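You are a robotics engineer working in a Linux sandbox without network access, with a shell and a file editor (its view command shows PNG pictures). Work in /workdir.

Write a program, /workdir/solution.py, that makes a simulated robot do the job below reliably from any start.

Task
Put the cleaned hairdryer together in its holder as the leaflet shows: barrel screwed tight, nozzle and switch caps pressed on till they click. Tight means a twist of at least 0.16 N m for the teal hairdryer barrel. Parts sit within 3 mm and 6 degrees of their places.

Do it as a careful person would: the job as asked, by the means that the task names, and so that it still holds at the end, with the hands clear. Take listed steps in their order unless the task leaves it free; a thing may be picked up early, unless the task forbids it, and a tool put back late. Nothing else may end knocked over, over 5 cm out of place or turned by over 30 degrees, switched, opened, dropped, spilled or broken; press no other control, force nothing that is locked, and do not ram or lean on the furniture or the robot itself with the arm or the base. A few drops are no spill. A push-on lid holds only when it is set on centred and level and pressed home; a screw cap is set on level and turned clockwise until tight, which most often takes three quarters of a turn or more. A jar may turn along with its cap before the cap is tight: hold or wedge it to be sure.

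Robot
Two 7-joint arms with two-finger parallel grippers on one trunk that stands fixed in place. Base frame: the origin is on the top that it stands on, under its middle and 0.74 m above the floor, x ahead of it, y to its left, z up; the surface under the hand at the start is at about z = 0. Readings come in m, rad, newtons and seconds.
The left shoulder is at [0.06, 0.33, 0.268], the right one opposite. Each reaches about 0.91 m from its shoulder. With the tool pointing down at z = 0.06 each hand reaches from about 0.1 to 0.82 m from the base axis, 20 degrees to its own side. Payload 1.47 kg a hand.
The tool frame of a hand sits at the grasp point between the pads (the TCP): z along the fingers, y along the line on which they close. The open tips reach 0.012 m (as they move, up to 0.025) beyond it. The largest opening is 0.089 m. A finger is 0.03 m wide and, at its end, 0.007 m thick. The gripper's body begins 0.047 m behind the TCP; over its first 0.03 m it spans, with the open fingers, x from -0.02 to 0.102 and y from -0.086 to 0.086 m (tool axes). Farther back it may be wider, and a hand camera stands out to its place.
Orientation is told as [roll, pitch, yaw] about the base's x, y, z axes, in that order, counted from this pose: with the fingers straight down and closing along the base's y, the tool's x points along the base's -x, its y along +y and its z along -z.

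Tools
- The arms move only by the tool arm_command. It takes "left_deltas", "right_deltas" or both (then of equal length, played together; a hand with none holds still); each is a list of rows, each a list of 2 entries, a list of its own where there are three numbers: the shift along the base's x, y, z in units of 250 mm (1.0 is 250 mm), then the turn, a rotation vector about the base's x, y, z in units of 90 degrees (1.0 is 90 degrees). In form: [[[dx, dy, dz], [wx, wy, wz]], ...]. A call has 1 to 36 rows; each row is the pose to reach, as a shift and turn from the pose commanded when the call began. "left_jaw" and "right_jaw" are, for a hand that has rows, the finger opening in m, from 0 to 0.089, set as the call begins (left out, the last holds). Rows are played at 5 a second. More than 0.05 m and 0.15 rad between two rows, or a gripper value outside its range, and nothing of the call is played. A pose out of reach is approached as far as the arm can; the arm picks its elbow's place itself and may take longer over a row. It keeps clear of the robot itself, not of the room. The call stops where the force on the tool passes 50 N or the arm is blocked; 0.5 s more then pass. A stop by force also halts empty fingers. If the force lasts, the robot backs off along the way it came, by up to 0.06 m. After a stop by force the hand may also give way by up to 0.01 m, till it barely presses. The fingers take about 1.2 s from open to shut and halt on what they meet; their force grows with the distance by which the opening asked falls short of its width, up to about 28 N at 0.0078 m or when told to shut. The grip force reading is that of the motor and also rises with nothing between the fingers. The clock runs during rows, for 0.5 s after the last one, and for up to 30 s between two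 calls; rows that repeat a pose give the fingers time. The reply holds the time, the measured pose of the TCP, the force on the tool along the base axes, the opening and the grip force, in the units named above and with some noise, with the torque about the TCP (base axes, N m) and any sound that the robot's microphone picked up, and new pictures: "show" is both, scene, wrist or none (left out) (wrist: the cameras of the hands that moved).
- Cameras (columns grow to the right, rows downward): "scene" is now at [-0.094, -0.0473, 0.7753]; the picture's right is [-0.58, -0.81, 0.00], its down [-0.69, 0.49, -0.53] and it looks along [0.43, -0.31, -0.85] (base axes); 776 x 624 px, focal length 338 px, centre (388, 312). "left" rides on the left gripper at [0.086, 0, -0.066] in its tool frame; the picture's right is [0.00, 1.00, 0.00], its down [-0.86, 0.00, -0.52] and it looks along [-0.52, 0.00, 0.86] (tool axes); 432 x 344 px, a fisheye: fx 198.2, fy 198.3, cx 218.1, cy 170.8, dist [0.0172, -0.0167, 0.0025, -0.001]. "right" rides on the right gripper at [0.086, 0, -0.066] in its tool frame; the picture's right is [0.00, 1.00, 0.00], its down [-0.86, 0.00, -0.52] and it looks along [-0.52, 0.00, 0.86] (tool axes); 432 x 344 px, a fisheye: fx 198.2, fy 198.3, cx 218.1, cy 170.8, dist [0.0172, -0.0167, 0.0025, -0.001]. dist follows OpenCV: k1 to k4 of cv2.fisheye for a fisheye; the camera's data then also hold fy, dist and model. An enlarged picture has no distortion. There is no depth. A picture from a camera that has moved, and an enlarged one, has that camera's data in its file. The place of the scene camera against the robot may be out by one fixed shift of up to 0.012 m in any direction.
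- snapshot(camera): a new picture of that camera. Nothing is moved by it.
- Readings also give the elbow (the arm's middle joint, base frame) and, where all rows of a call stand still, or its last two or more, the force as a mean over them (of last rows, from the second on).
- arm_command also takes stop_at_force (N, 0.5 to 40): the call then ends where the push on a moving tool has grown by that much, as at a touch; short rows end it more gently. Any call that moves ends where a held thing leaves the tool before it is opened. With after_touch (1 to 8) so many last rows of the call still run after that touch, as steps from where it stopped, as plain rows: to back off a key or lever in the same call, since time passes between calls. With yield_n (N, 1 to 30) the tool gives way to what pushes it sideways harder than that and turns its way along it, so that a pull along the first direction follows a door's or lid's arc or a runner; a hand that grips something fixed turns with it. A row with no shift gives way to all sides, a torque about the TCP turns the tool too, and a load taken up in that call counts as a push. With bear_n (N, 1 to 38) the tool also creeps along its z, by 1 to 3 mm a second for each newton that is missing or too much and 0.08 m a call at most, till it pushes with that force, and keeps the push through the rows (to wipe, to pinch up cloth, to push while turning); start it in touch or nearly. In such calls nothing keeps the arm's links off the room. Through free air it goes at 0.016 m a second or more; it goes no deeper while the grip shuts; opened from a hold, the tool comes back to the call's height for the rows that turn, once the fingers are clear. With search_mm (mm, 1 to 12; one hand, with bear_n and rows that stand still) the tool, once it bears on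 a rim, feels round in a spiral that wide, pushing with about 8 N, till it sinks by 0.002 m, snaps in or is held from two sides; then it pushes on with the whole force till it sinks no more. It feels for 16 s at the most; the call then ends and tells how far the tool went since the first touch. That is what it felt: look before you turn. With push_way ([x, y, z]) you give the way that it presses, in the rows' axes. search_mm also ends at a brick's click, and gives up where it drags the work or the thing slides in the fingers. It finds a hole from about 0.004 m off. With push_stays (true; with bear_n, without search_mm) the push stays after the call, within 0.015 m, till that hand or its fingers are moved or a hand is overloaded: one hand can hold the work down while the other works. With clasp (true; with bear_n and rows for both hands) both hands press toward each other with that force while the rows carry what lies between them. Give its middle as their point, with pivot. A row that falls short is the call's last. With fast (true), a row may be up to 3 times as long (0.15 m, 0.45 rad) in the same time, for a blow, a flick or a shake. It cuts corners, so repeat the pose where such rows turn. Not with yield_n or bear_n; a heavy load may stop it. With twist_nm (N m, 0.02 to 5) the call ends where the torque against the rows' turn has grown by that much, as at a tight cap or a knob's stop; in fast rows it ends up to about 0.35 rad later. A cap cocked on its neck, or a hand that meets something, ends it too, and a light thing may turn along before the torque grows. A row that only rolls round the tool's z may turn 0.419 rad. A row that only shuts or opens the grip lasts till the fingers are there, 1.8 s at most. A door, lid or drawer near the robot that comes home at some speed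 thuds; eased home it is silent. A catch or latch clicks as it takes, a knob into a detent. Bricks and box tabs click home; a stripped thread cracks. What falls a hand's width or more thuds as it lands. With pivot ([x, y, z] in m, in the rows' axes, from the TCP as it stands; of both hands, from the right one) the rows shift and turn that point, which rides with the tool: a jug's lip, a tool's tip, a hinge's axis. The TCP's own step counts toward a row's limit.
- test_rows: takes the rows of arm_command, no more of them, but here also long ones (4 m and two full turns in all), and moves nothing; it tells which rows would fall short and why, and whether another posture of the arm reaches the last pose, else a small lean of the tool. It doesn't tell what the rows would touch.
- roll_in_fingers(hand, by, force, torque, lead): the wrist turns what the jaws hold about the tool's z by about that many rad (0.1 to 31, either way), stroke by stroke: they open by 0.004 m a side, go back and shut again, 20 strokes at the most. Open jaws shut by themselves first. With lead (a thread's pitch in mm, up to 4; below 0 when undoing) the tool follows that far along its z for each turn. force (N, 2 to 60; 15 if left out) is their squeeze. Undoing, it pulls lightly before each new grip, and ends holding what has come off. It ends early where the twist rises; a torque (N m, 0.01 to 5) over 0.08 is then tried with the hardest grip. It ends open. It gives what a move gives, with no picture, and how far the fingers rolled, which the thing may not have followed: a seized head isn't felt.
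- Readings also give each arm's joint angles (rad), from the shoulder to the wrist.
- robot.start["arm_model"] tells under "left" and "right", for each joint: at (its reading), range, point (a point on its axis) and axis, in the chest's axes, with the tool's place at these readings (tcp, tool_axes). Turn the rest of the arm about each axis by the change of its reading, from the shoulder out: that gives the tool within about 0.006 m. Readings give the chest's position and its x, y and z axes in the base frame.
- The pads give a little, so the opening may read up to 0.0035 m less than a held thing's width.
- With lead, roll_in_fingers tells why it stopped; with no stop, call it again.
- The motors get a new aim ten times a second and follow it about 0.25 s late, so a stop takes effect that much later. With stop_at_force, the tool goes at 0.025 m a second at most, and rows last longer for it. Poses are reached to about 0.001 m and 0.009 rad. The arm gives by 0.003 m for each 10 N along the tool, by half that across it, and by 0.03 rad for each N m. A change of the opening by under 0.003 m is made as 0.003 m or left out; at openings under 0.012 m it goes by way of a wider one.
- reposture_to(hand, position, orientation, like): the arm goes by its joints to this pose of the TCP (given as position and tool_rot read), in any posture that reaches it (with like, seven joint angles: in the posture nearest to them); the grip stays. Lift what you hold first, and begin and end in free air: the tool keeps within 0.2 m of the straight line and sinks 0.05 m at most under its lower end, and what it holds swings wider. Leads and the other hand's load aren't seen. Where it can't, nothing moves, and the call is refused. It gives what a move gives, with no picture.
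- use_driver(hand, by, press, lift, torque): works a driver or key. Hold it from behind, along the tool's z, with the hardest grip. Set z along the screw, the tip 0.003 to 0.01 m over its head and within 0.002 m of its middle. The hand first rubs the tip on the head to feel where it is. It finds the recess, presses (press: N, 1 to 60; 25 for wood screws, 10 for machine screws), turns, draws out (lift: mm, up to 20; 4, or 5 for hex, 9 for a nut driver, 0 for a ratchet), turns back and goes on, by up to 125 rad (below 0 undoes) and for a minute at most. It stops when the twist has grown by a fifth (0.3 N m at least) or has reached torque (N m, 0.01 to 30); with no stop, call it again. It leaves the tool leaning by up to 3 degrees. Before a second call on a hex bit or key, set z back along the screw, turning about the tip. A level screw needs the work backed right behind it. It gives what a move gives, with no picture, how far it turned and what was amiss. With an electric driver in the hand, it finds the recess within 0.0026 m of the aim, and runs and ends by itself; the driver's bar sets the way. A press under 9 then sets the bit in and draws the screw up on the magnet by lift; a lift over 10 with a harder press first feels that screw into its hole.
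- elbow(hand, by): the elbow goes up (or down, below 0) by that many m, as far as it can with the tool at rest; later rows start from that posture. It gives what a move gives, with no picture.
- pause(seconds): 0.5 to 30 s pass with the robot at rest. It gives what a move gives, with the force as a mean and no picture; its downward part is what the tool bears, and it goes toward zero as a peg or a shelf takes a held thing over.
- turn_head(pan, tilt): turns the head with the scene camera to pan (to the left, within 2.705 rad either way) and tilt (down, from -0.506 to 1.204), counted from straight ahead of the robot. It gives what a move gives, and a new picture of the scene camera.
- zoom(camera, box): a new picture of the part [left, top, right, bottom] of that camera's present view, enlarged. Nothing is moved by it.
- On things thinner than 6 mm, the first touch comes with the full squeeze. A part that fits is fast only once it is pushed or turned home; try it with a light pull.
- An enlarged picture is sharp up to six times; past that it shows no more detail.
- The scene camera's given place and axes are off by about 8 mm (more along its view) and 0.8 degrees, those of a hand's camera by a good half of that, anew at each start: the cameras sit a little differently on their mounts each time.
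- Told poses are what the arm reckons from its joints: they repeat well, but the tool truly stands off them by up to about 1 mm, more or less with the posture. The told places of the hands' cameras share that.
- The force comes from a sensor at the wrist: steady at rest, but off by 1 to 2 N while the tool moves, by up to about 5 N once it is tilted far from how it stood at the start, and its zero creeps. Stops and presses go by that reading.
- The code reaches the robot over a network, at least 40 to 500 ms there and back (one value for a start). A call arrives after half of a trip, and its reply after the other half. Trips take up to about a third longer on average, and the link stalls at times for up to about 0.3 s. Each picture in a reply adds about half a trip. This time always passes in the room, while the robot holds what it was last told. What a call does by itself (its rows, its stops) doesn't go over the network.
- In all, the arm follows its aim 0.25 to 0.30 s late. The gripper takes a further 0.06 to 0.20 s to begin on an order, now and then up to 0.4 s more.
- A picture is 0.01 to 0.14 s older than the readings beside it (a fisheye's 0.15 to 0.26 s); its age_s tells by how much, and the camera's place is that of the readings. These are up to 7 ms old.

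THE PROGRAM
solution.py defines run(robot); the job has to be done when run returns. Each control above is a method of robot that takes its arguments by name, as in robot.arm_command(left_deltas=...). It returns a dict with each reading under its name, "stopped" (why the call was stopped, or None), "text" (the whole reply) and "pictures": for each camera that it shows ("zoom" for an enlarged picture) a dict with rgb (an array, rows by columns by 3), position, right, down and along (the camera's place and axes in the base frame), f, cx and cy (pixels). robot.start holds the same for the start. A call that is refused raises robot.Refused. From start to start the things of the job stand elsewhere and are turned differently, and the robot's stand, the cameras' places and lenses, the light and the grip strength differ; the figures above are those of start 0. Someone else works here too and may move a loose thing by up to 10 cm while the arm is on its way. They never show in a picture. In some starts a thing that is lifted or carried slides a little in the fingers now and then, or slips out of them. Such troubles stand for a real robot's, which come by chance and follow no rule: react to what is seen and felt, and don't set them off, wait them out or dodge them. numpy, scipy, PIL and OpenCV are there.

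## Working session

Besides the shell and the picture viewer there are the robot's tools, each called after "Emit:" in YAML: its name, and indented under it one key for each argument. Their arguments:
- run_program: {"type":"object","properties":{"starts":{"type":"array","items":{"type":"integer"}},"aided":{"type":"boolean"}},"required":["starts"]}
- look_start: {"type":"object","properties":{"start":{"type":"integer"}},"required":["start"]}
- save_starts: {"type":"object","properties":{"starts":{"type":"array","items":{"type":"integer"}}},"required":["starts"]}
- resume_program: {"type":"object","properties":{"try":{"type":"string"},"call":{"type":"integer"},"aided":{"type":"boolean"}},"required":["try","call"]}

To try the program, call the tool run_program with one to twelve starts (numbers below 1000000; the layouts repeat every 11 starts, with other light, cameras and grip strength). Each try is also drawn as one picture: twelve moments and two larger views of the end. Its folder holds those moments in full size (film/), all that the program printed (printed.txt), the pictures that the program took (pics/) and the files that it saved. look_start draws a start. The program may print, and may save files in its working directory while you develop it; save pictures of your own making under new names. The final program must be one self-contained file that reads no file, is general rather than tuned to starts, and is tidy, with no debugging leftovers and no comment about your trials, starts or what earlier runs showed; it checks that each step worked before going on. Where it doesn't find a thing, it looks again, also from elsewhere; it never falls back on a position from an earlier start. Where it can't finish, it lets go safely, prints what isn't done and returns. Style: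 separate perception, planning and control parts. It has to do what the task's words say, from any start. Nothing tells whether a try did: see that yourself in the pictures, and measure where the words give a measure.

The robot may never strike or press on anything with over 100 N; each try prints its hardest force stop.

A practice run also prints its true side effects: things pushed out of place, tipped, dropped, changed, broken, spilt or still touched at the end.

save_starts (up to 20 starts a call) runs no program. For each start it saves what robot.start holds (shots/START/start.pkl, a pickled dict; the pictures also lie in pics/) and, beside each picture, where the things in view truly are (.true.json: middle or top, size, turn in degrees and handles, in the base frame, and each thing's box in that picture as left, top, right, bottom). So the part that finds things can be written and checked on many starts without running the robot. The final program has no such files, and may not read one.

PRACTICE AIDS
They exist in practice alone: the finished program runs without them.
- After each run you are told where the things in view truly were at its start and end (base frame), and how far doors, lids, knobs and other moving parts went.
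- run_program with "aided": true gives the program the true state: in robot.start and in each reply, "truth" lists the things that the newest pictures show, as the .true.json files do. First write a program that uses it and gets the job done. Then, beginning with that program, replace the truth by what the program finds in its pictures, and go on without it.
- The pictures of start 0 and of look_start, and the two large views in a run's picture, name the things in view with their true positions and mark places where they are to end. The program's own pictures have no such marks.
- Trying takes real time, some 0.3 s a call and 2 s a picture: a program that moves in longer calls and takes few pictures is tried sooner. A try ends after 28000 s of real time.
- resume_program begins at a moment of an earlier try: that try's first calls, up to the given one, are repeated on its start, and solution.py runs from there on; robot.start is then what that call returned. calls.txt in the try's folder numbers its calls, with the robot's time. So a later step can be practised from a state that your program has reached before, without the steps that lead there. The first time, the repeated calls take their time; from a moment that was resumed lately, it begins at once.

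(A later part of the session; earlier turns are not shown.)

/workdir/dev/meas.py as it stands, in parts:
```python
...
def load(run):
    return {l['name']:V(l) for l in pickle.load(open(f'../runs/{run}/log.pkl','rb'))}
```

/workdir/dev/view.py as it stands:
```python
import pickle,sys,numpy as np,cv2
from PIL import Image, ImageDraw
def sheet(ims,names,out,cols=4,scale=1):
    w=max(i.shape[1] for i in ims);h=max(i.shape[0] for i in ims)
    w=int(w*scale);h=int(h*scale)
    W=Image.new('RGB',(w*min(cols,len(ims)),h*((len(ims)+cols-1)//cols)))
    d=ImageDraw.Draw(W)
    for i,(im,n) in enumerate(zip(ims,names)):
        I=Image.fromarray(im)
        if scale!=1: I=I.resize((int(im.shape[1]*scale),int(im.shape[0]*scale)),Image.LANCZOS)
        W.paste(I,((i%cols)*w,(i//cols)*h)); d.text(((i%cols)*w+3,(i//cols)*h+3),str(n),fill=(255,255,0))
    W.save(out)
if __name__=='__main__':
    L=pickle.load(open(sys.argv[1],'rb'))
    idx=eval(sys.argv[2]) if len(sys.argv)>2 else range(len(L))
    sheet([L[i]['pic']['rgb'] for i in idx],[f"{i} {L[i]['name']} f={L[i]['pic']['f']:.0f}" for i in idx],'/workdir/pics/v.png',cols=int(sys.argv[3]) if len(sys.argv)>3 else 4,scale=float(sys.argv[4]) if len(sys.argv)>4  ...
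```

View /workdir/pics/v.png

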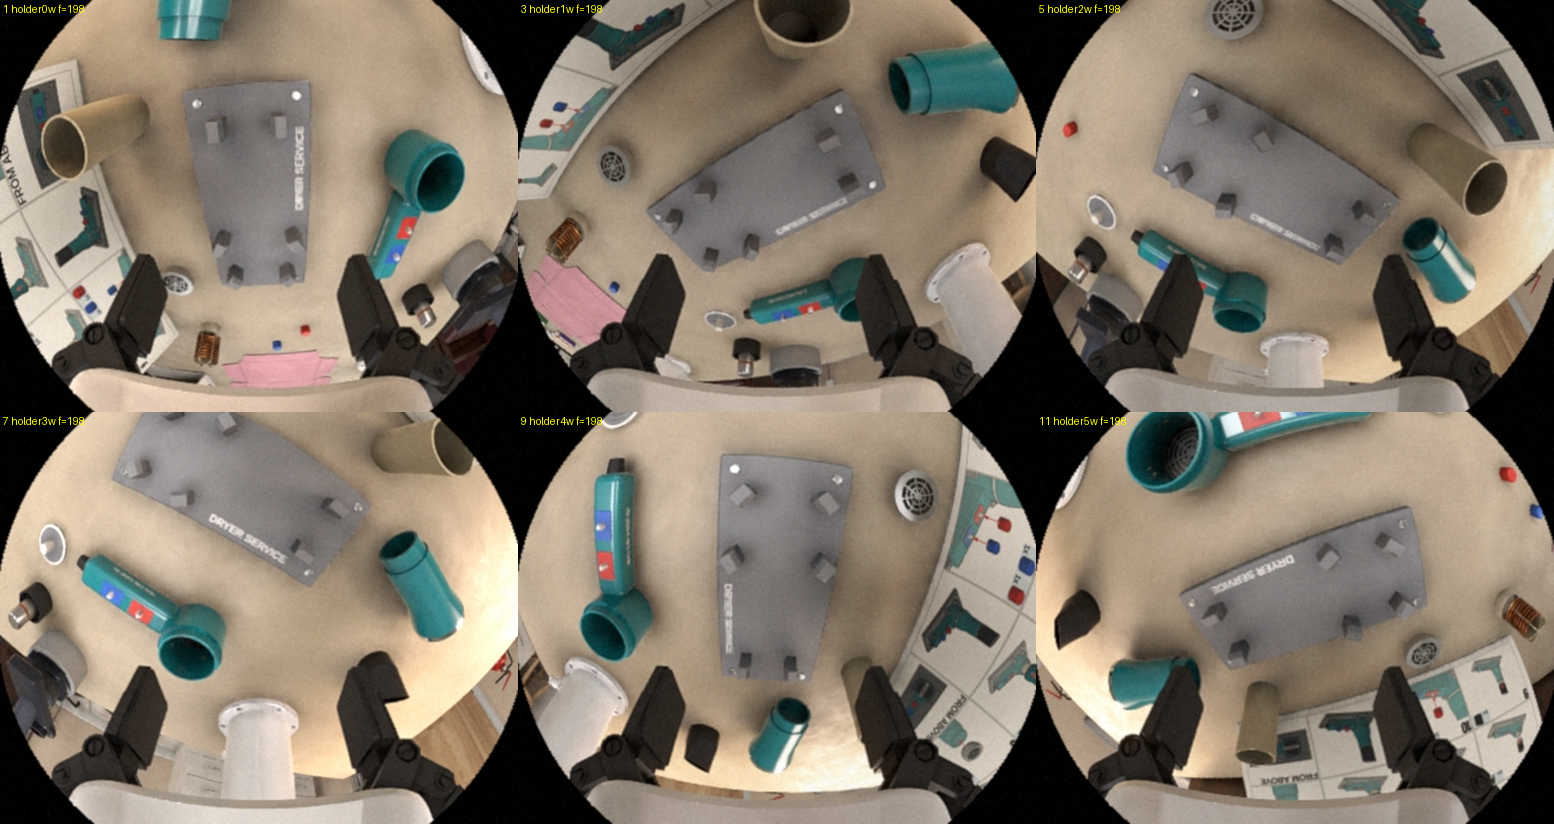

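View /workdir/runs/015_start1/film.png

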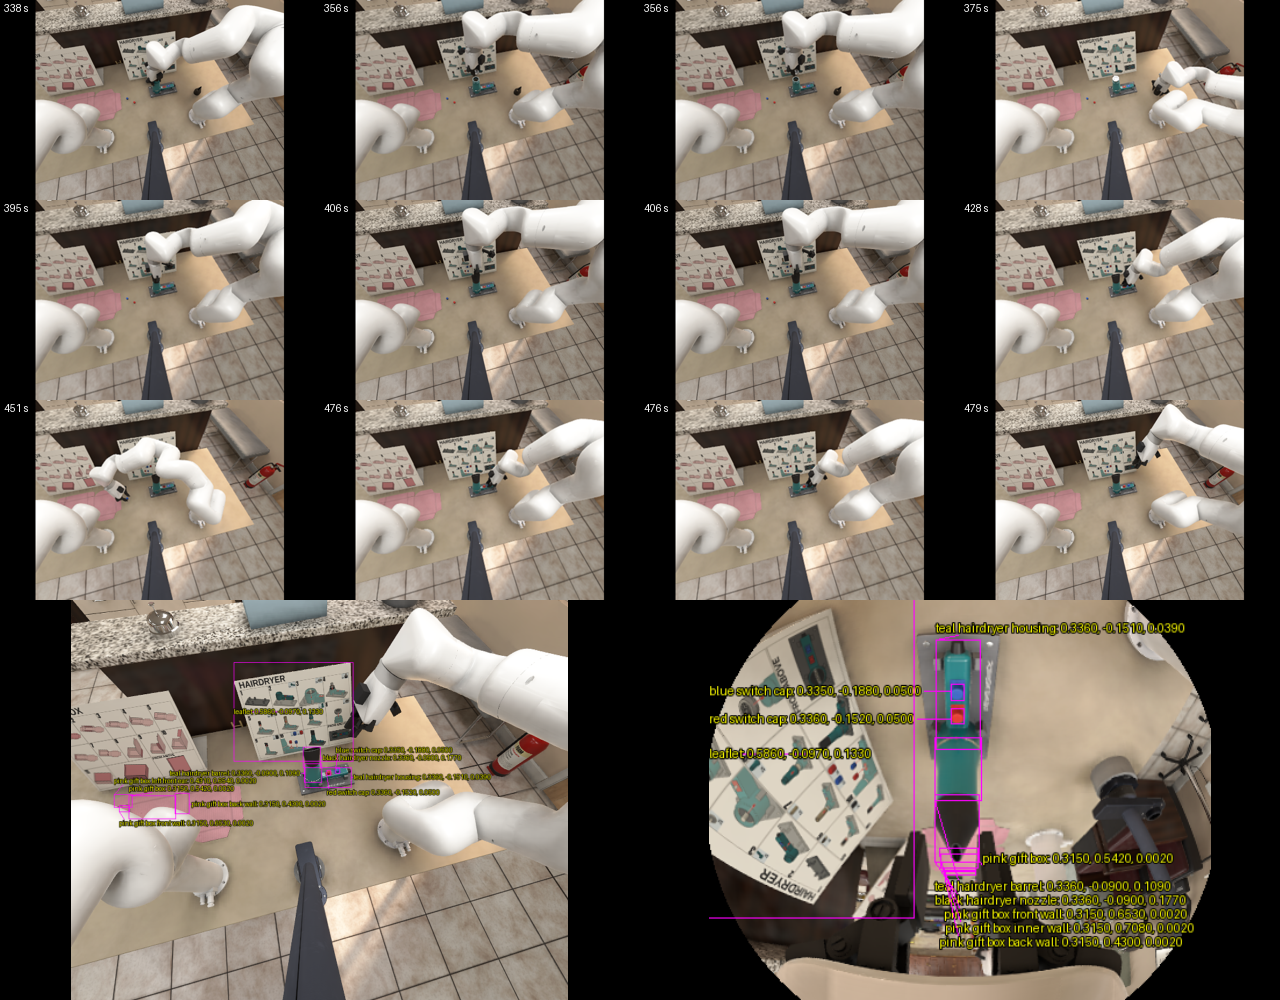

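```bash
mkdir -p /workdir/src; cd /workdir/src; cat > a_base.py <<'EOF'
"""Puts the hairdryer together in its holder, in the order that its leaflet shows.

The parts are found, and their poses measured, by laying edge models of them over the pictures of the right
hand's camera. The right arm does all the work; the left one is swung out of the way.
Lengths are in mm and angles in rad. A pose is a 4 x 4 matrix, in the base frame unless its name says otherwise.
"""
from dataclasses import dataclass, field
from functools import cached_property, lru_cache

import cv2
import numpy as np
from scipy.optimize import least_squares
from scipy.spatial.transform import Rotation

# ======================================================================================================================
# Geometry
# ======================================================================================================================

DEG = np.pi / 180
UP = np.array([0.0, 0.0, 1.0])


def shift(x, y, z):
    pose = np.eye(4)
    pose[:3, 3] = x, y, z
    return pose


def turn(x, y, z):
    """The pose that turns by the rotation vector (x, y, z)."""
    pose = np.eye(4)
    pose[:3, :3] = cv2.Rodrigues(np.array([x, y, z], float))[0]
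    return pose


def inverse(pose):
    return np.linalg.inv(pose)


def apply(pose, points):
    return np.asarray(points) @ pose[:3, :3].T + pose[:3, 3]


def place_of(pose):
    return pose[:3, 3]


def moved(pose, by):
    return shift(*by) @ pose


def turn_between(start, end):
    """The rotation vector, about the base's axes, that takes one orientation to the other."""
    return Rotation.from_matrix(end[:3, :3] @ start[:3, :3].T).as_rotvec()


def wrapped(angle):
    return (angle + np.pi) % (2 * np.pi) - np.pi


def bearing(vector):
    return float(np.arctan2(vector[1], vector[0]))


def toward(angle):
    return np.array([np.cos(angle), np.sin(angle), 0.0])


def tilt_of(pose):
    return float(np.arccos(np.clip(pose[2, 2], -1, 1)))


def apart(a, b):
    """The distance between two places, seen from above."""
    return float(np.hypot(a[0] - b[0], a[1] - b[1]))


def tool_pose(place, heading, lean=0.0):
    """Fingers down, the camera's side facing `heading` and lowered by `lean`; the fingers close level."""
    return shift(*place) @ turn(0, 0, heading) @ turn(0, lean, 0) @ turn(np.pi, 0, 0)


def heading_of(tool):
    return bearing(tool[:3, 1]) + np.pi / 2


def straight(start, end, step=45.0, swing=0.14):
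    """Poses on the straight way from `start` (left out) to `end`."""
    way, rotation = place_of(end) - place_of(start), turn_between(start, end)
    count = max(1, int(np.ceil(max(np.linalg.norm(way) / step, np.linalg.norm(rotation) / swing))))
    poses = []
    for share in np.arange(1, count + 1) / count:
        pose = turn(*rotation * share) @ start
        pose[:3, 3] = place_of(start) + way * share
        poses.append(pose)
    return poses


def through(corners, step=45.0, swing=0.14):
    return [pose for a, b in zip(corners, corners[1:]) for pose in straight(a, b, step, swing)]


EOF
cat > ../dev/rec.py <<'EOF'


# ---- dev recorder
import pickle as _pickle, time as _time
class _Rec:
    def __init__(s,robot): s._r=robot; s.start=robot.start; s.Refused=robot.Refused; s.log=[('start',{},robot.start)]
    def __getattr__(s,n):
        f=getattr(s._r,n)
        def call(**k):
            try: r=f(**k)
            except s.Refused as e:
                s.log.append((n,k,str(e))); raise
            s.log.append((n,k,r)); return r
        return call
_run=run
def run(robot):
    R=_Rec(robot); t=_time.process_time()
    try: _run(R)
    finally:
        _pickle.dump(R.log,open('rec.pkl','wb')); print('cpu %.0f s, calls %d'%(_time.process_time()-t,len(R.log)-1))
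EOF
cat > ../dev/s1.py <<'EOF'
FLIP=turn(0,np.pi,0)
def run(robot):
    st={'r':robot.start}
    def pose(h):
        r=st['r']; T=np.eye(4); T[:3,:3]=Rotation.from_euler('xyz',r[h+'_tool_rot']).as_matrix(); return shift(*np.array(r[h+'_position'])*1000)@T@FLIP
    def follow(h,poses,hold=2):
        poses=poses+[poses[-1]]*hold
        aim=pose(h)
        for i in range(0,len(poses),36):
            st['r']=robot.arm_command(**{h+'_deltas':[[list((place_of(p)-place_of(aim))/250),list(turn_between(aim,p)/(np.pi/2))] for p in poses[i:i+36]]}); aim=poses[i:i+36][-1]
        e=np.linalg.norm(place_of(pose(h))-place_of(aim)),np.linalg.norm(turn_between(pose(h),aim))
        if e[0]>3 or e[1]>0.03 or st['r']['stopped']: print(h,'short',np.round(e,2),st['r']['stopped'],st['r'][h+'_joint angles'])
    def swing(h,base,az1,rel1,z1,r1):
        T=pose(h); v=place_of(T)-base; az=bearing(v); rel=wrapped(heading_of(T)-az); q7=st['r'][h+'_joint angles'][6]
        print(h,'rel',round(rel,2),'q',st['r'][h+'_joint angles'])
        if rel1 is None: rel1=rel
        elif abs(rel+q7)>np.pi: rel-=2*np.pi*np.sign(rel)
        z=max(T[2,3],z1); A=tool_pose(base+toward(az)*r1+UP*z,az+rel)
        n=int(max(abs(az1-az)/0.12,abs(az1+rel1-az-rel)/0.13))+1
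        follow(h,straight(T,A)+[tool_pose(base+toward(az+(az1-az)*s)*r1+UP*(z+(z1-z)*s),az+rel+(az1+rel1-az-rel)*s) for s in np.arange(1,n+1)/n])
    def zoom(P,half):
        c=robot.start['pictures']['right']; C=pose('right')@shift(86,0,-66); d=(np.array(P)-place_of(C))@C[:3,:3]
        x,y,z=d[1],-0.8563*d[0]-0.5165*d[2],-0.5165*d[0]+0.8563*d[2]; r=np.hypot(x,y); t=np.arctan2(r,z)
        u=np.clip([c['cx']+c['f']*t*x/r,c['cy']+c['f']*t*y/r],half,[432-half,344-half])
        robot.zoom(camera='right',box=[float(v) for v in (u[0]-half,u[1]-half,u[0]+half,u[1]+half)])
    swing('left',np.array([60,330,0.]),70*DEG,None,320,280)
    B=np.array([60,-330,0.]); swing('right',B,-100*DEG,0,270,300)
    for az in np.linspace(-100,68,6)*DEG:
        follow('right',straight(pose('right'),tool_pose(B+toward(az)*300+UP*270,az))); zoom(B+toward(az)*260,100)
    for az in np.linspace(68,-100,8)*DEG:
        follow('right',straight(pose('right'),tool_pose(B+toward(az)*340+UP*270,az,-30*DEG))); zoom(B+toward(az)*500,100); robot.snapshot(camera='right')
    print(st['r']['right_joint angles'])
    robot.snapshot(camera='scene')
EOF
cat a_base.py ../dev/s1.py ../dev/rec.py > ../solution.py
```

```text
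(no output)
```

Emit:
run_program:
  starts: [20]
  aided: true

```text
start 20: the program ran to its end; ended at 40 s after 39 calls; force stops 0; side effects: none; picture: runs/016_start20/film.png
truly, at the start (base frame, m): teal hairdryer housing middle [0.183, -0.619, 0.027], turned -85.0 degrees; white lint filter middle [0.137, -0.431, 0.011], turned 72.0 degrees; hairdryer fan motor middle [0.203, -0.24, 0.033], turned 45.0 degrees; copper heater coil middle [0.379, -0.282, 0.034], turned 129.0 degrees; beige mica sleeve middle [0.029, -0.565, 0.046], turned 37.0 degrees; steel front grille middle [0.245, -0.33, 0.008], turned -133.0 degrees; teal hairdryer barrel middle [0.218, -0.793, 0.028], turned 147.0 degrees; black hairdryer nozzle middle [0.368, -0.73, 0.031], turned 97.0 degrees; red switch cap middle [0.081, -0.157, 0.007], turned 118.0 degrees; blue switch cap middle [0.394, -0.45, 0.007], turned 89.0 degrees; desk bell middle [0.65, -0.1, 0.428], turned 90.0 degrees; leaflet middle [0.542, 0.19, 0.133], turned -90.0 degrees; pink gift box left lid wing middle [0.371, -0.029, 0.002], turned to 0.0 degrees (shut 90.0, open 0.0); pink gift box left back ear middle [0.381, 0.081, 0.002], turned to 0.0 degrees (shut 90.0, open 0.0); pink gift box lid middle [0.265, -0.026, 0.002], turned to 0.0 degrees (shut 90.0, open 0.0); pink gift box back wall middle [0.265, 0.08, 0.002], turned to -0.0 degrees (shut 90.0, open 0.0)
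truly, at the end (base frame, m): teal hairdryer housing middle [0.183, -0.619, 0.027], turned -85.0 degrees; white lint filter middle [0.137, -0.431, 0.011], turned 72.0 degrees; hairdryer fan motor middle [0.203, -0.24, 0.033], turned 45.0 degrees; copper heater coil middle [0.379, -0.282, 0.034], turned 129.0 degrees; beige mica sleeve middle [0.029, -0.565, 0.046], turned 37.0 degrees; steel front grille middle [0.245, -0.33, 0.008], turned -133.0 degrees; teal hairdryer barrel middle [0.218, -0.793, 0.028], turned 147.0 degrees; black hairdryer nozzle middle [0.368, -0.73, 0.031], turned 97.0 degrees; red switch cap middle [0.081, -0.157, 0.007], turned 118.0 degrees; blue switch cap middle [0.394, -0.45, 0.007], turned 89.0 degrees; pink gift box inner wall middle [0.265, 0.358, 0.002], turned to -0.0 degrees (shut 90.0, open 0.0); pink gift box wall top middle [0.265, 0.331, 0.002], turned to -0.0 degrees (shut 90.0, open 0.0); pink gift box right front ear middle [0.149, 0.304, 0.002], turned to -0.0 degrees (shut 90.0, open 0.0); pink gift box front wall middle [0.265, 0.303, 0.002], turned to -0.0 degrees (shut 90.0, open 0.0)
truly, parts that move: pink gift box left lid wing turns from 90 (shut) to 0 (open) degrees: 0 at the start, 0 to 0 on the way, 0 at the end; pink gift box left back ear turns from 90 (shut) to 0 (open) degrees: 0 at the start, 0 to 0 on the way, 0 at the end; pink gift box lid turns from 90 (shut) to 0 (open) degrees: 0 at the start, 0 to 0 on the way, 0 at the end; pink gift box back wall turns from 90 (shut) to 0 (open) degrees: -0 at the start, -0 to -0 on the way, -0 at the end; pink gift box inner wall turns from 90 (shut) to 0 (open) degrees: -0 at the start, -0 to -0 on the way, -0 at the end; pink gift box wall top turns from 90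 (shut) to 0 (open) degrees: -0 at the start, -0 to -0 on the way, -0 at the end; pink gift box right front ear turns from 90 (shut) to 0 (open) degrees: -0 at the start, -0 to -0 on the way, -0 at the end; pink gift box front wall turns from 90 (shut) to 0 (open) degrees: -0 at the start, -0 to -0 on the way, -0 at the end
left rel -2.43 q [0.635, 0.202, 0.089, 1.424, -0.017, 1.518, -2.417]
right rel -1.59 q [-1.515, -0.267, -0.03, 2.091, -0.009, 1.316, 1.599]
[-1.709, -0.901, -0.037, 2.82, -0.047, 0.703, 0.035]
cpu 0 s, calls 39
```

```bash
cd /workdir/dev; cat > rv.py <<'EOF'
# view pictures of a recorded run: rv.py RUN "indices expr" cols scale
import pickle,sys,glob
from view import sheet
def pics(run):
    L=pickle.load(open(glob.glob(f'/workdir/runs/{run}*')[0]+'/rec.pkl','rb'))
    return [(i,k,p) for i,(n,a,r) in enumerate(L) if isinstance(r,dict) and i for k,p in (r.get('pictures') or {}).items()]
if __name__=='__main__':
    P=pics(sys.argv[1]); sel=[(i,k,p) for i,k,p in P if eval(sys.argv[2])]
    sheet([p['rgb'] for i,k,p in sel],[f"{i} f={p['f']:.0f}" for i,k,p in sel],'/workdir/pics/v.png',cols=int(sys.argv[3]),scale=float(sys.argv[4]))
EOF
python3 rv.py 016 "k=='zoom' or i in (22,28,34,19)" 6 0.7; python3 -c "
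import pickle
L=pickle.load(open('../runs/016_start20/rec.pkl','rb'))
for n,a,r in L[5:9]: print(n,{k:v for k,v in a.items() if 'delta' not in k},{k:{a:b for a,b in p.items() if a!='rgb'} for k,p in r['pictures'].items()}, list(r.keys()))
print(L[-2][2]['text'])"
```

```text
arm_command {} {} ['stopped', 'text', 'time', 'left_position', 'left_tool_rot', 'left_contact_force', 'left_mean force', 'left_ft_torque', 'left_grip_width', 'left_grasp_force', 'left_joint angles', 'left_elbow', 'right_position', 'right_tool_rot', 'right_contact_force', 'right_mean force', 'right_ft_torque', 'right_grip_width', 'right_grasp_force', 'right_joint angles', 'right_elbow', "right joints allow a turn about the tool's z of", 'chest position', 'chest axes', 'head pan, tilt', 'truth', 'pictures']
zoom {'camera': 'right', 'box': [118.22507667834805, 33.21682030332059, 318.22507667834805, 233.2168203033206]} {'zoom': {'position': array([ 0.2145, -0.684 ,  0.3355]), 'right': array([-9.158e-01, -4.019e-01, -6.000e-04]), 'down': array([-0.3429,  0.7809,  0.5221]), 'along': array([-0.2094,  0.4783, -0.8528]), 'f': 320.0, 'cx': 215.5, 'cy': 307.4, 'age_s': 0.178}} ['stopped', 'text', '1.61 times; it has an f, cx and cy of its own', 'truth', 'pictures']
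arm_command {} {} ['stopped', 'text', 'time', 'left_position', 'left_tool_rot', 'left_contact_force', 'left_mean force', 'left_ft_torque', 'left_grip_width', 'left_grasp_force', 'left_joint angles', 'left_elbow', 'right_position', 'right_tool_rot', 'right_contact_force', 'right_mean force', 'right_ft_torque', 'right_grip_width', 'right_grasp_force', 'right_joint angles', 'right_elbow', "right joints allow a turn about the tool's z of", 'chest position', 'chest axes', 'head pan, tilt', 'truth', 'pictures']
zoom {'camera': 'right', 'box': [118.2032020497198, 34.733606275071395, 318.20320204971983, 234.7336062750714]} {'zoom': {'position': array([ 0.384 , -0.539 ,  0.3357]), 'right': array([-5.460e-01, -8.378e-01,  3.000e-04]), 'down': array([-0.7185,  0.4684,  0.5143]), 'along': array([-0.431 ,  0.2806, -0.8576]), 'f': 321.7, 'cx': 215.6, 'cy': 303.9, 'age_s': 0.196}} ['stopped', 'text', '1.62 times; it has an f, cx and cy of its own', 'truth', 'pictures']
taken
```

View /workdir/pics/v.png

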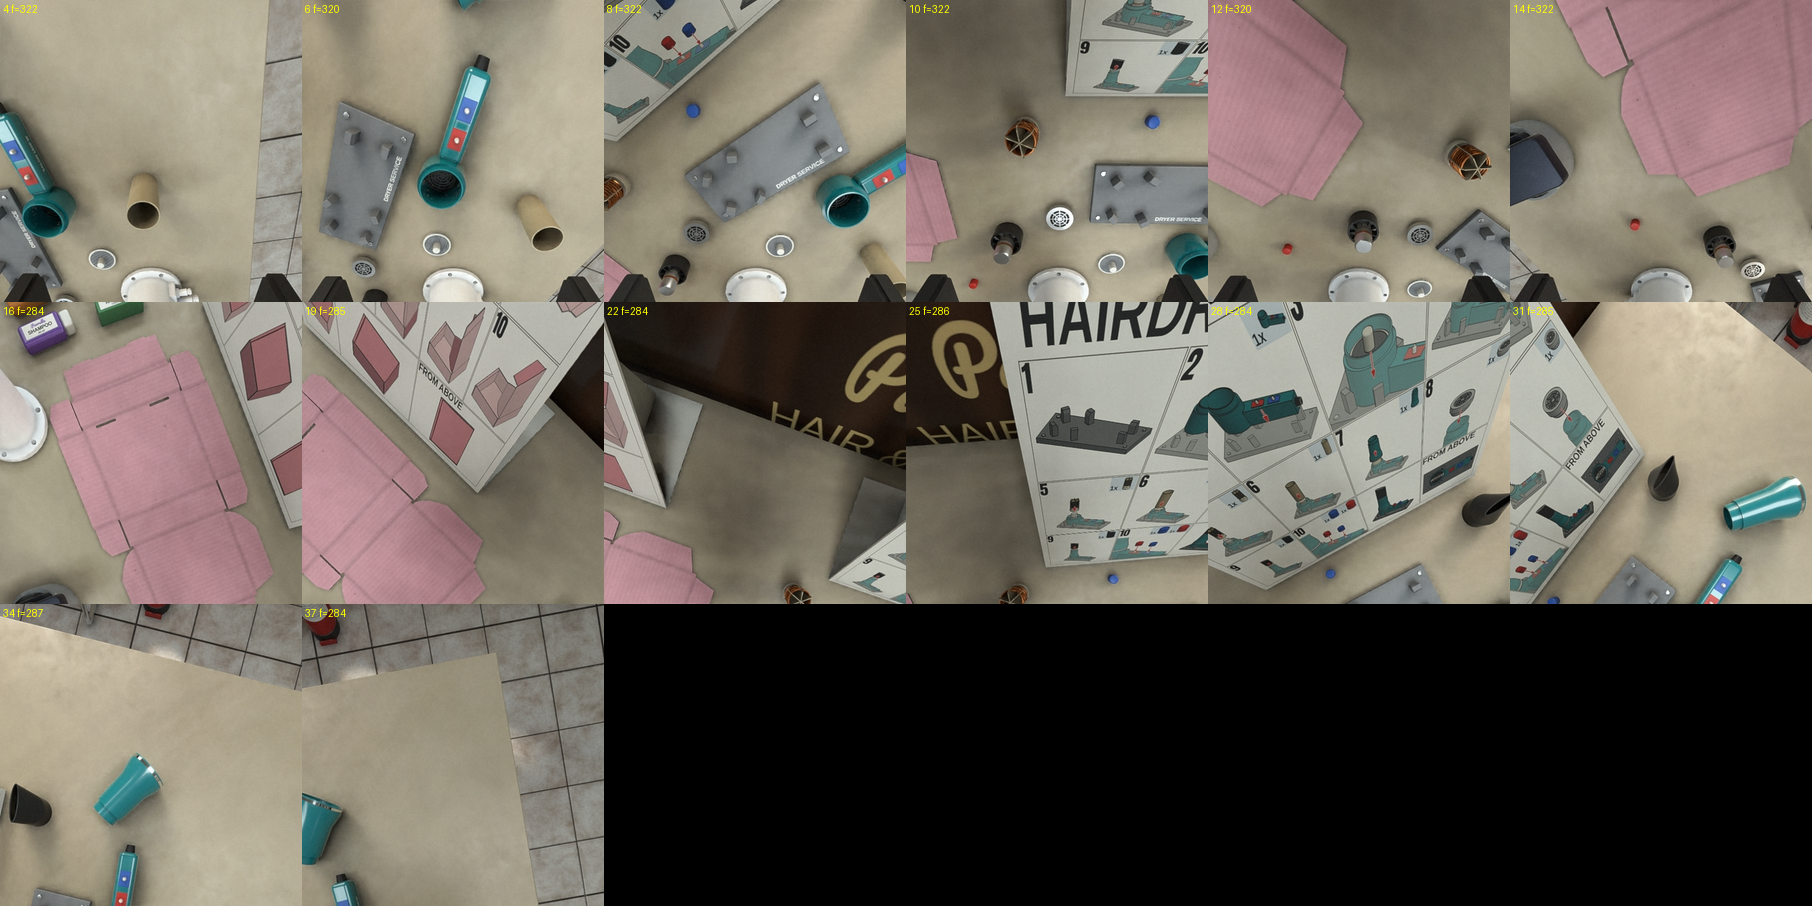

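```bash
cd /workdir/src; sed -i 's/az)\*340+UP\*270,az,-30\*DEG/az)*330+UP*270,az,-22*DEG/; s/zoom(B+toward(az)\*500,100)/zoom(B+toward(az)*450,95)/; s/np.linspace(-100,68,6)/np.linspace(-100,68,7)/; s/az)\*260,100/az)*255,95/' ../dev/s1.py; cat a_base.py ../dev/s1.py ../dev/rec.py > ../solution.py
```

```text
(no output)
```

Emit:
run_program:
  starts: [26,27,34]
  aided: true

```text
start 26: the program ran to its end; ended at 50 s after 41 calls; force stops 0; side effects: none; picture: runs/017_start26/film.png
truly, at the start (base frame, m): teal hairdryer housing middle [0.143, -0.129, 0.027], turned 65.0 degrees; white lint filter middle [0.207, -0.344, 0.011], turned 46.0 degrees; hairdryer fan motor middle [0.301, -0.159, 0.033], turned -18.0 degrees; copper heater coil middle [0.414, -0.052, 0.034], turned -32.0 degrees; beige mica sleeve middle [0.436, -0.597, 0.046], turned 105.0 degrees; steel front grille middle [0.204, -0.427, 0.008], turned -172.0 degrees; teal hairdryer barrel middle [0.445, -0.214, 0.029], turned 78.0 degrees; black hairdryer nozzle middle [0.346, -0.535, 0.031], turned -60.0 degrees; red switch cap middle [0.356, -0.038, 0.007], turned -63.0 degrees; blue switch cap middle [0.405, -0.155, 0.007], turned 178.0 degrees; pink gift box left lid wing middle [0.421, 0.121, 0.002], turned to 0.0 degrees (shut 90.0, open 0.0); pink gift box lid flap middle [0.315, 0.023, 0.002], turned to 0.0 degrees (shut 90.0, open 0.0); pink gift box lid middle [0.315, 0.124, 0.002], turned to 0.0 degrees (shut 90.0, open 0.0); empty tissue box middle [0.71, -0.3, 0.441], turned 94.0 degrees; pink gift box left back ear middle [0.431, 0.231, 0.002], turned to 0.0 degrees (shut 90.0, open 0.0); leaflet middle [0.592, -0.32, 0.133], turned -90.0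 degrees
truly, at the end (base frame, m): teal hairdryer housing middle [0.143, -0.129, 0.027], turned 65.0 degrees; white lint filter middle [0.207, -0.344, 0.011], turned 46.0 degrees; hairdryer fan motor middle [0.301, -0.159, 0.033], turned -18.0 degrees; copper heater coil middle [0.414, -0.052, 0.034], turned -32.0 degrees; beige mica sleeve middle [0.436, -0.597, 0.046], turned 105.0 degrees; steel front grille middle [0.204, -0.427, 0.008], turned -172.0 degrees; teal hairdryer barrel middle [0.445, -0.214, 0.029], turned 78.0 degrees; black hairdryer nozzle middle [0.346, -0.535, 0.031], turned -60.0 degrees; red switch cap middle [0.356, -0.038, 0.007], turned -63.0 degrees; blue switch cap middle [0.405, -0.155, 0.007], turned 178.0 degrees; pink gift box right front ear middle [0.199, 0.454, 0.002], turned to -0.0 degrees (shut 90.0, open 0.0); pink gift box inner wall middle [0.315, 0.508, 0.002], turned to -0.0 degrees (shut 90.0, open 0.0); pink gift box wall top middle [0.315, 0.481, 0.002], turned to -0.0 degrees (shut 90.0, open 0.0); pink gift box front wall middle [0.315, 0.453, 0.002], turned to -0.0 degrees (shut 90.0, open 0.0); pink gift box right side middle [0.199, 0.342, 0.002], turned to 0.0 degrees (shut 90.0, open 0.0); pink gift box middle [0.315, 0.342, 0.002], turned -180.0 degrees
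truly, parts that move: pink gift box left lid wing turns from 90 (shut) to 0 (open) degrees: 0 at the start, 0 to 0 on the way, 0 at the end; pink gift box lid flap turns from 90 (shut) to 0 (open) degrees: 0 at the start, 0 to 0 on the way, 0 at the end; pink gift box lid turns from 90 (shut) to 0 (open) degrees: 0 at the start, 0 to 0 on the way, 0 at the end; pink gift box left back ear turns from 90 (shut) to 0 (open) degrees: 0 at the start, 0 to 0 on the way, 0 at the end; pink gift box right front ear turns from 90 (shut) to 0 (open) degrees: -0 at the start, -0 to -0 on the way, -0 at the end; pink gift box inner wall turns from 90 (shut) to 0 (open) degrees: -0 at the start, -0 to -0 on the way, -0 at the end; pink gift box wall top turns from 90 (shut) to 0 (open) degrees: -0 at the start, -0 to -0 on the way, -0 at the end; pink gift box front wall turns from 90 (shut) to 0 (open) degrees: -0 at the start, -0 to -0 on the way, -0 at the end
left rel -2.45 q [0.49, 0.166, 0.23, 1.543, -0.038, 1.438, -2.419]
right rel -1.89 q [-1.213, -0.262, -0.033, 2.152, -0.009, 1.251, 1.899]
[-1.384, -0.873, -0.304, 2.71, -0.347, 0.918, 0.279]
cpu 0 s, calls 41

start 27: the program ran to its end; ended at 53 s after 41 calls; force stops 0; side effects: none; picture: runs/017_start27/film.png
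truly, at the start (base frame, m): teal hairdryer housing middle [0.193, -0.263, 0.027], turned 87.0 degrees; white lint filter middle [0.489, -0.045, 0.011], turned -92.0 degrees; hairdryer fan motor middle [0.296, -0.153, 0.033], turned 97.0 degrees; copper heater coil middle [0.232, -0.091, 0.034], turned -90.0 degrees; beige mica sleeve middle [0.429, -0.39, 0.046], turned -73.0 degrees; steel front grille middle [0.433, -0.315, 0.008], turned -33.0 degrees; teal hairdryer barrel middle [0.344, -0.574, 0.028], turned -179.0 degrees; black hairdryer nozzle middle [0.537, -0.601, 0.031], turned -36.0 degrees; red switch cap middle [0.367, -0.138, 0.007], turned 13.0 degrees; blue switch cap middle [0.189, -0.434, 0.007], turned 91.0 degrees; pink gift box lid flap middle [0.315, 0.023, 0.002], turned to 0.0 degrees (shut 90.0, open 0.0); leaflet middle [0.592, -0.32, 0.133], turned -90.0 degrees; pink gift box left lid wing middle [0.421, 0.121, 0.002], turned to 0.0 degrees (shut 90.0, open 0.0); empty tissue box middle [0.71, -0.3, 0.441], turned 94.0 degrees; pink gift box lid middle [0.315, 0.124, 0.002], turned to 0.0 degrees (shut 90.0, open 0.0); snake plant middle [0.7, -0.67, 0.575], turned 90.0 degrees
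truly, at the end (base frame, m): teal hairdryer housing middle [0.193, -0.263, 0.027], turned 87.0 degrees; white lint filter middle [0.489, -0.045, 0.011], turned -92.0 degrees; hairdryer fan motor middle [0.296, -0.153, 0.033], turned 97.0 degrees; copper heater coil middle [0.232, -0.091, 0.034], turned -90.0 degrees; beige mica sleeve middle [0.429, -0.39, 0.046], turned -73.0 degrees; steel front grille middle [0.433, -0.315, 0.008], turned -33.0 degrees; teal hairdryer barrel middle [0.344, -0.574, 0.028], turned -179.0 degrees; black hairdryer nozzle middle [0.537, -0.601, 0.031], turned -36.0 degrees; red switch cap middle [0.367, -0.138, 0.007], turned 13.0 degrees; blue switch cap middle [0.189, -0.434, 0.007], turned 91.0 degrees; pink gift box inner wall middle [0.315, 0.508, 0.002], turned to -0.0 degrees (shut 90.0, open 0.0); pink gift box wall top middle [0.315, 0.481, 0.002], turned to -0.0 degrees (shut 90.0, open 0.0); pink gift box front wall middle [0.315, 0.453, 0.002], turned to -0.0 degrees (shut 90.0, open 0.0); pink gift box right side middle [0.199, 0.342, 0.002], turned to 0.0 degrees (shut 90.0, open 0.0); pink gift box middle [0.315, 0.342, 0.002], turned -180.0 degrees; pink gift box left front ear middle [0.431, 0.454, 0.002], turned to -0.0 degrees (shut 90.0, open 0.0)
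truly, parts that move: pink gift box lid flap turns from 90 (shut) to 0 (open) degrees: 0 at the start, 0 to 0 on the way, 0 at the end; pink gift box left lid wing turns from 90 (shut) to 0 (open) degrees: 0 at the start, 0 to 0 on the way, 0 at the end; pink gift box lid turns from 90 (shut) to 0 (open) degrees: 0 at the start, 0 to 0 on the way, 0 at the end; pink gift box right front ear turns from 90 (shut) to 0 (open) degrees: -0 at the start, -0 to -0 on the way, -0 at the end; pink gift box inner wall turns from 90 (shut) to 0 (open) degrees: -0 at the start, -0 to -0 on the way, -0 at the end; pink gift box wall top turns from 90 (shut) to 0 (open) degrees: -0 at the start, -0 to -0 on the way, -0 at the end; pink gift box front wall turns from 90 (shut) to 0 (open) degrees: -0 at the start, -0 to -0 on the way, -0 at the end; pink gift box right side turns from 90 (shut) to 0 (open) degrees: 0 at the start, 0 to 0 on the way, 0 at the end
left rel -2.34 q [0.702, 0.326, 0.127, 1.452, -0.042, 1.365, -2.311]
right rel -2.66 q [-1.077, -0.4, 0.492, 2.121, 0.187, 1.377, 2.487]
[-1.384, -0.873, -0.3, 2.71, -0.354, 0.92, 0.283]
cpu 0 s, calls 41

start 34: the program ran to its end; ended at 43 s after 41 calls; force stops 0; side effects: none; picture: runs/017_start34/film.png
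truly, at the start (base frame, m): teal hairdryer housing middle [0.184, -0.118, 0.027], turned 84.0 degrees; white lint filter middle [0.183, 0.034, 0.011], turned 46.0 degrees; hairdryer fan motor middle [0.09, 0.05, 0.033], turned -105.0 degrees; copper heater coil middle [0.428, 0.091, 0.034], turned -71.0 degrees; beige mica sleeve middle [0.442, -0.237, 0.046], turned -10.0 degrees; steel front grille middle [0.442, -0.04, 0.008], turned 113.0 degrees; teal hairdryer barrel middle [0.36, -0.339, 0.028], turned 168.0 degrees; black hairdryer nozzle middle [0.242, -0.401, 0.031], turned -59.0 degrees; red switch cap middle [0.274, 0.1, 0.007], turned -94.0 degrees; blue switch cap middle [0.321, 0.15, 0.007], turned 134.0 degrees; empty tissue box middle [0.71, -0.1, 0.441], turned 94.0 degrees; leaflet middle [0.586, -0.097, 0.133], turned -90.0 degrees; snake plant middle [0.7, -0.47, 0.575], turned 90.0 degrees; desk bell middle [0.7, 0.25, 0.428], turned 90.0 degrees; pink gift box lid flap middle [0.315, 0.223, 0.002], turned to 0.0 degrees (shut 90.0, open 0.0)
truly, at the end (base frame, m): teal hairdryer housing middle [0.184, -0.118, 0.027], turned 84.0 degrees; white lint filter middle [0.183, 0.034, 0.011], turned 46.0 degrees; hairdryer fan motor middle [0.09, 0.05, 0.033], turned -105.0 degrees; copper heater coil middle [0.428, 0.091, 0.034], turned -71.0 degrees; beige mica sleeve middle [0.442, -0.237, 0.046], turned -10.0 degrees; steel front grille middle [0.442, -0.04, 0.008], turned 113.0 degrees; teal hairdryer barrel middle [0.36, -0.339, 0.028], turned 168.0 degrees; black hairdryer nozzle middle [0.242, -0.401, 0.031], turned -59.0 degrees; red switch cap middle [0.274, 0.1, 0.007], turned -94.0 degrees; blue switch cap middle [0.321, 0.15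, 0.007], turned 134.0 degrees; pink gift box right side middle [0.199, 0.542, 0.002], turned to 0.0 degrees (shut 90.0, open 0.0); pink gift box right front ear middle [0.199, 0.654, 0.002], turned to -0.0 degrees (shut 90.0, open 0.0); pink gift box right back ear middle [0.199, 0.431, 0.002], turned to 0.0 degrees (shut 90.0, open 0.0); pink gift box middle [0.315, 0.542, 0.002], turned -180.0 degrees; pink gift box front wall middle [0.315, 0.653, 0.002], turned to -0.0 degrees (shut 90.0, open 0.0); pink gift box wall top middle [0.315, 0.681, 0.002], turned to -0.0 degrees (shut 90.0, open 0.0)
truly, parts that move: pink gift box lid flap turns from 90 (shut) to 0 (open) degrees: 0 at the start, 0 to 0 on the way, 0 at the end; pink gift box right side turns from 90 (shut) to 0 (open) degrees: 0 at the start, 0 to 0 on the way, 0 at the end; pink gift box right back ear turns from 90 (shut) to 0 (open) degrees: 0 at the start, 0 to 0 on the way, 0 at the end; pink gift box front wall turns from 90 (shut) to 0 (open) degrees: -0 at the start, -0 to -0 on the way, -0 at the end; pink gift box wall top turns from 90 (shut) to 0 (open) degrees: -0 at the start, -0 to -0 on the way, -0 at the end; pink gift box inner wall turns from 90 (shut) to 0 (open) degrees: -0 at the start, -0 to -0 on the way, -0 at the end; pink gift box right front ear turns from 90 (shut) to 0 (open) degrees: -0 at the start, -0 to -0 on the way, -0 at the end
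left rel -2.48 q [0.463, 0.117, 0.218, 1.553, -0.026, 1.473, -2.461]
right rel -2.95 q [-1.052, -0.377, 0.744, 2.147, 0.262, 1.288, 2.723]
[-1.384, -0.881, -0.305, 2.716, -0.351, 0.915, 0.274]
cpu 0 s, calls 41
```

```bash
cd /workdir/dev; python3 - <<'EOF'
from rv import *
ims=[];names=[]
for run,idx in (('017_start26',(1,3,4,5)),('017_start27',(2,4,9,11)),('017_start34',(3,5,6,8))):
    Z=[p for i,k,p in pics(run) if k=='zoom']
    for j in idx: ims.append(Z[j]['rgb']); names.append(f'{run} {j} f={Z[j]["f"]:.0f}')
sheet(ims,names,'../pics/v.png',cols=4)
EOF
```

```text
(no output)
```

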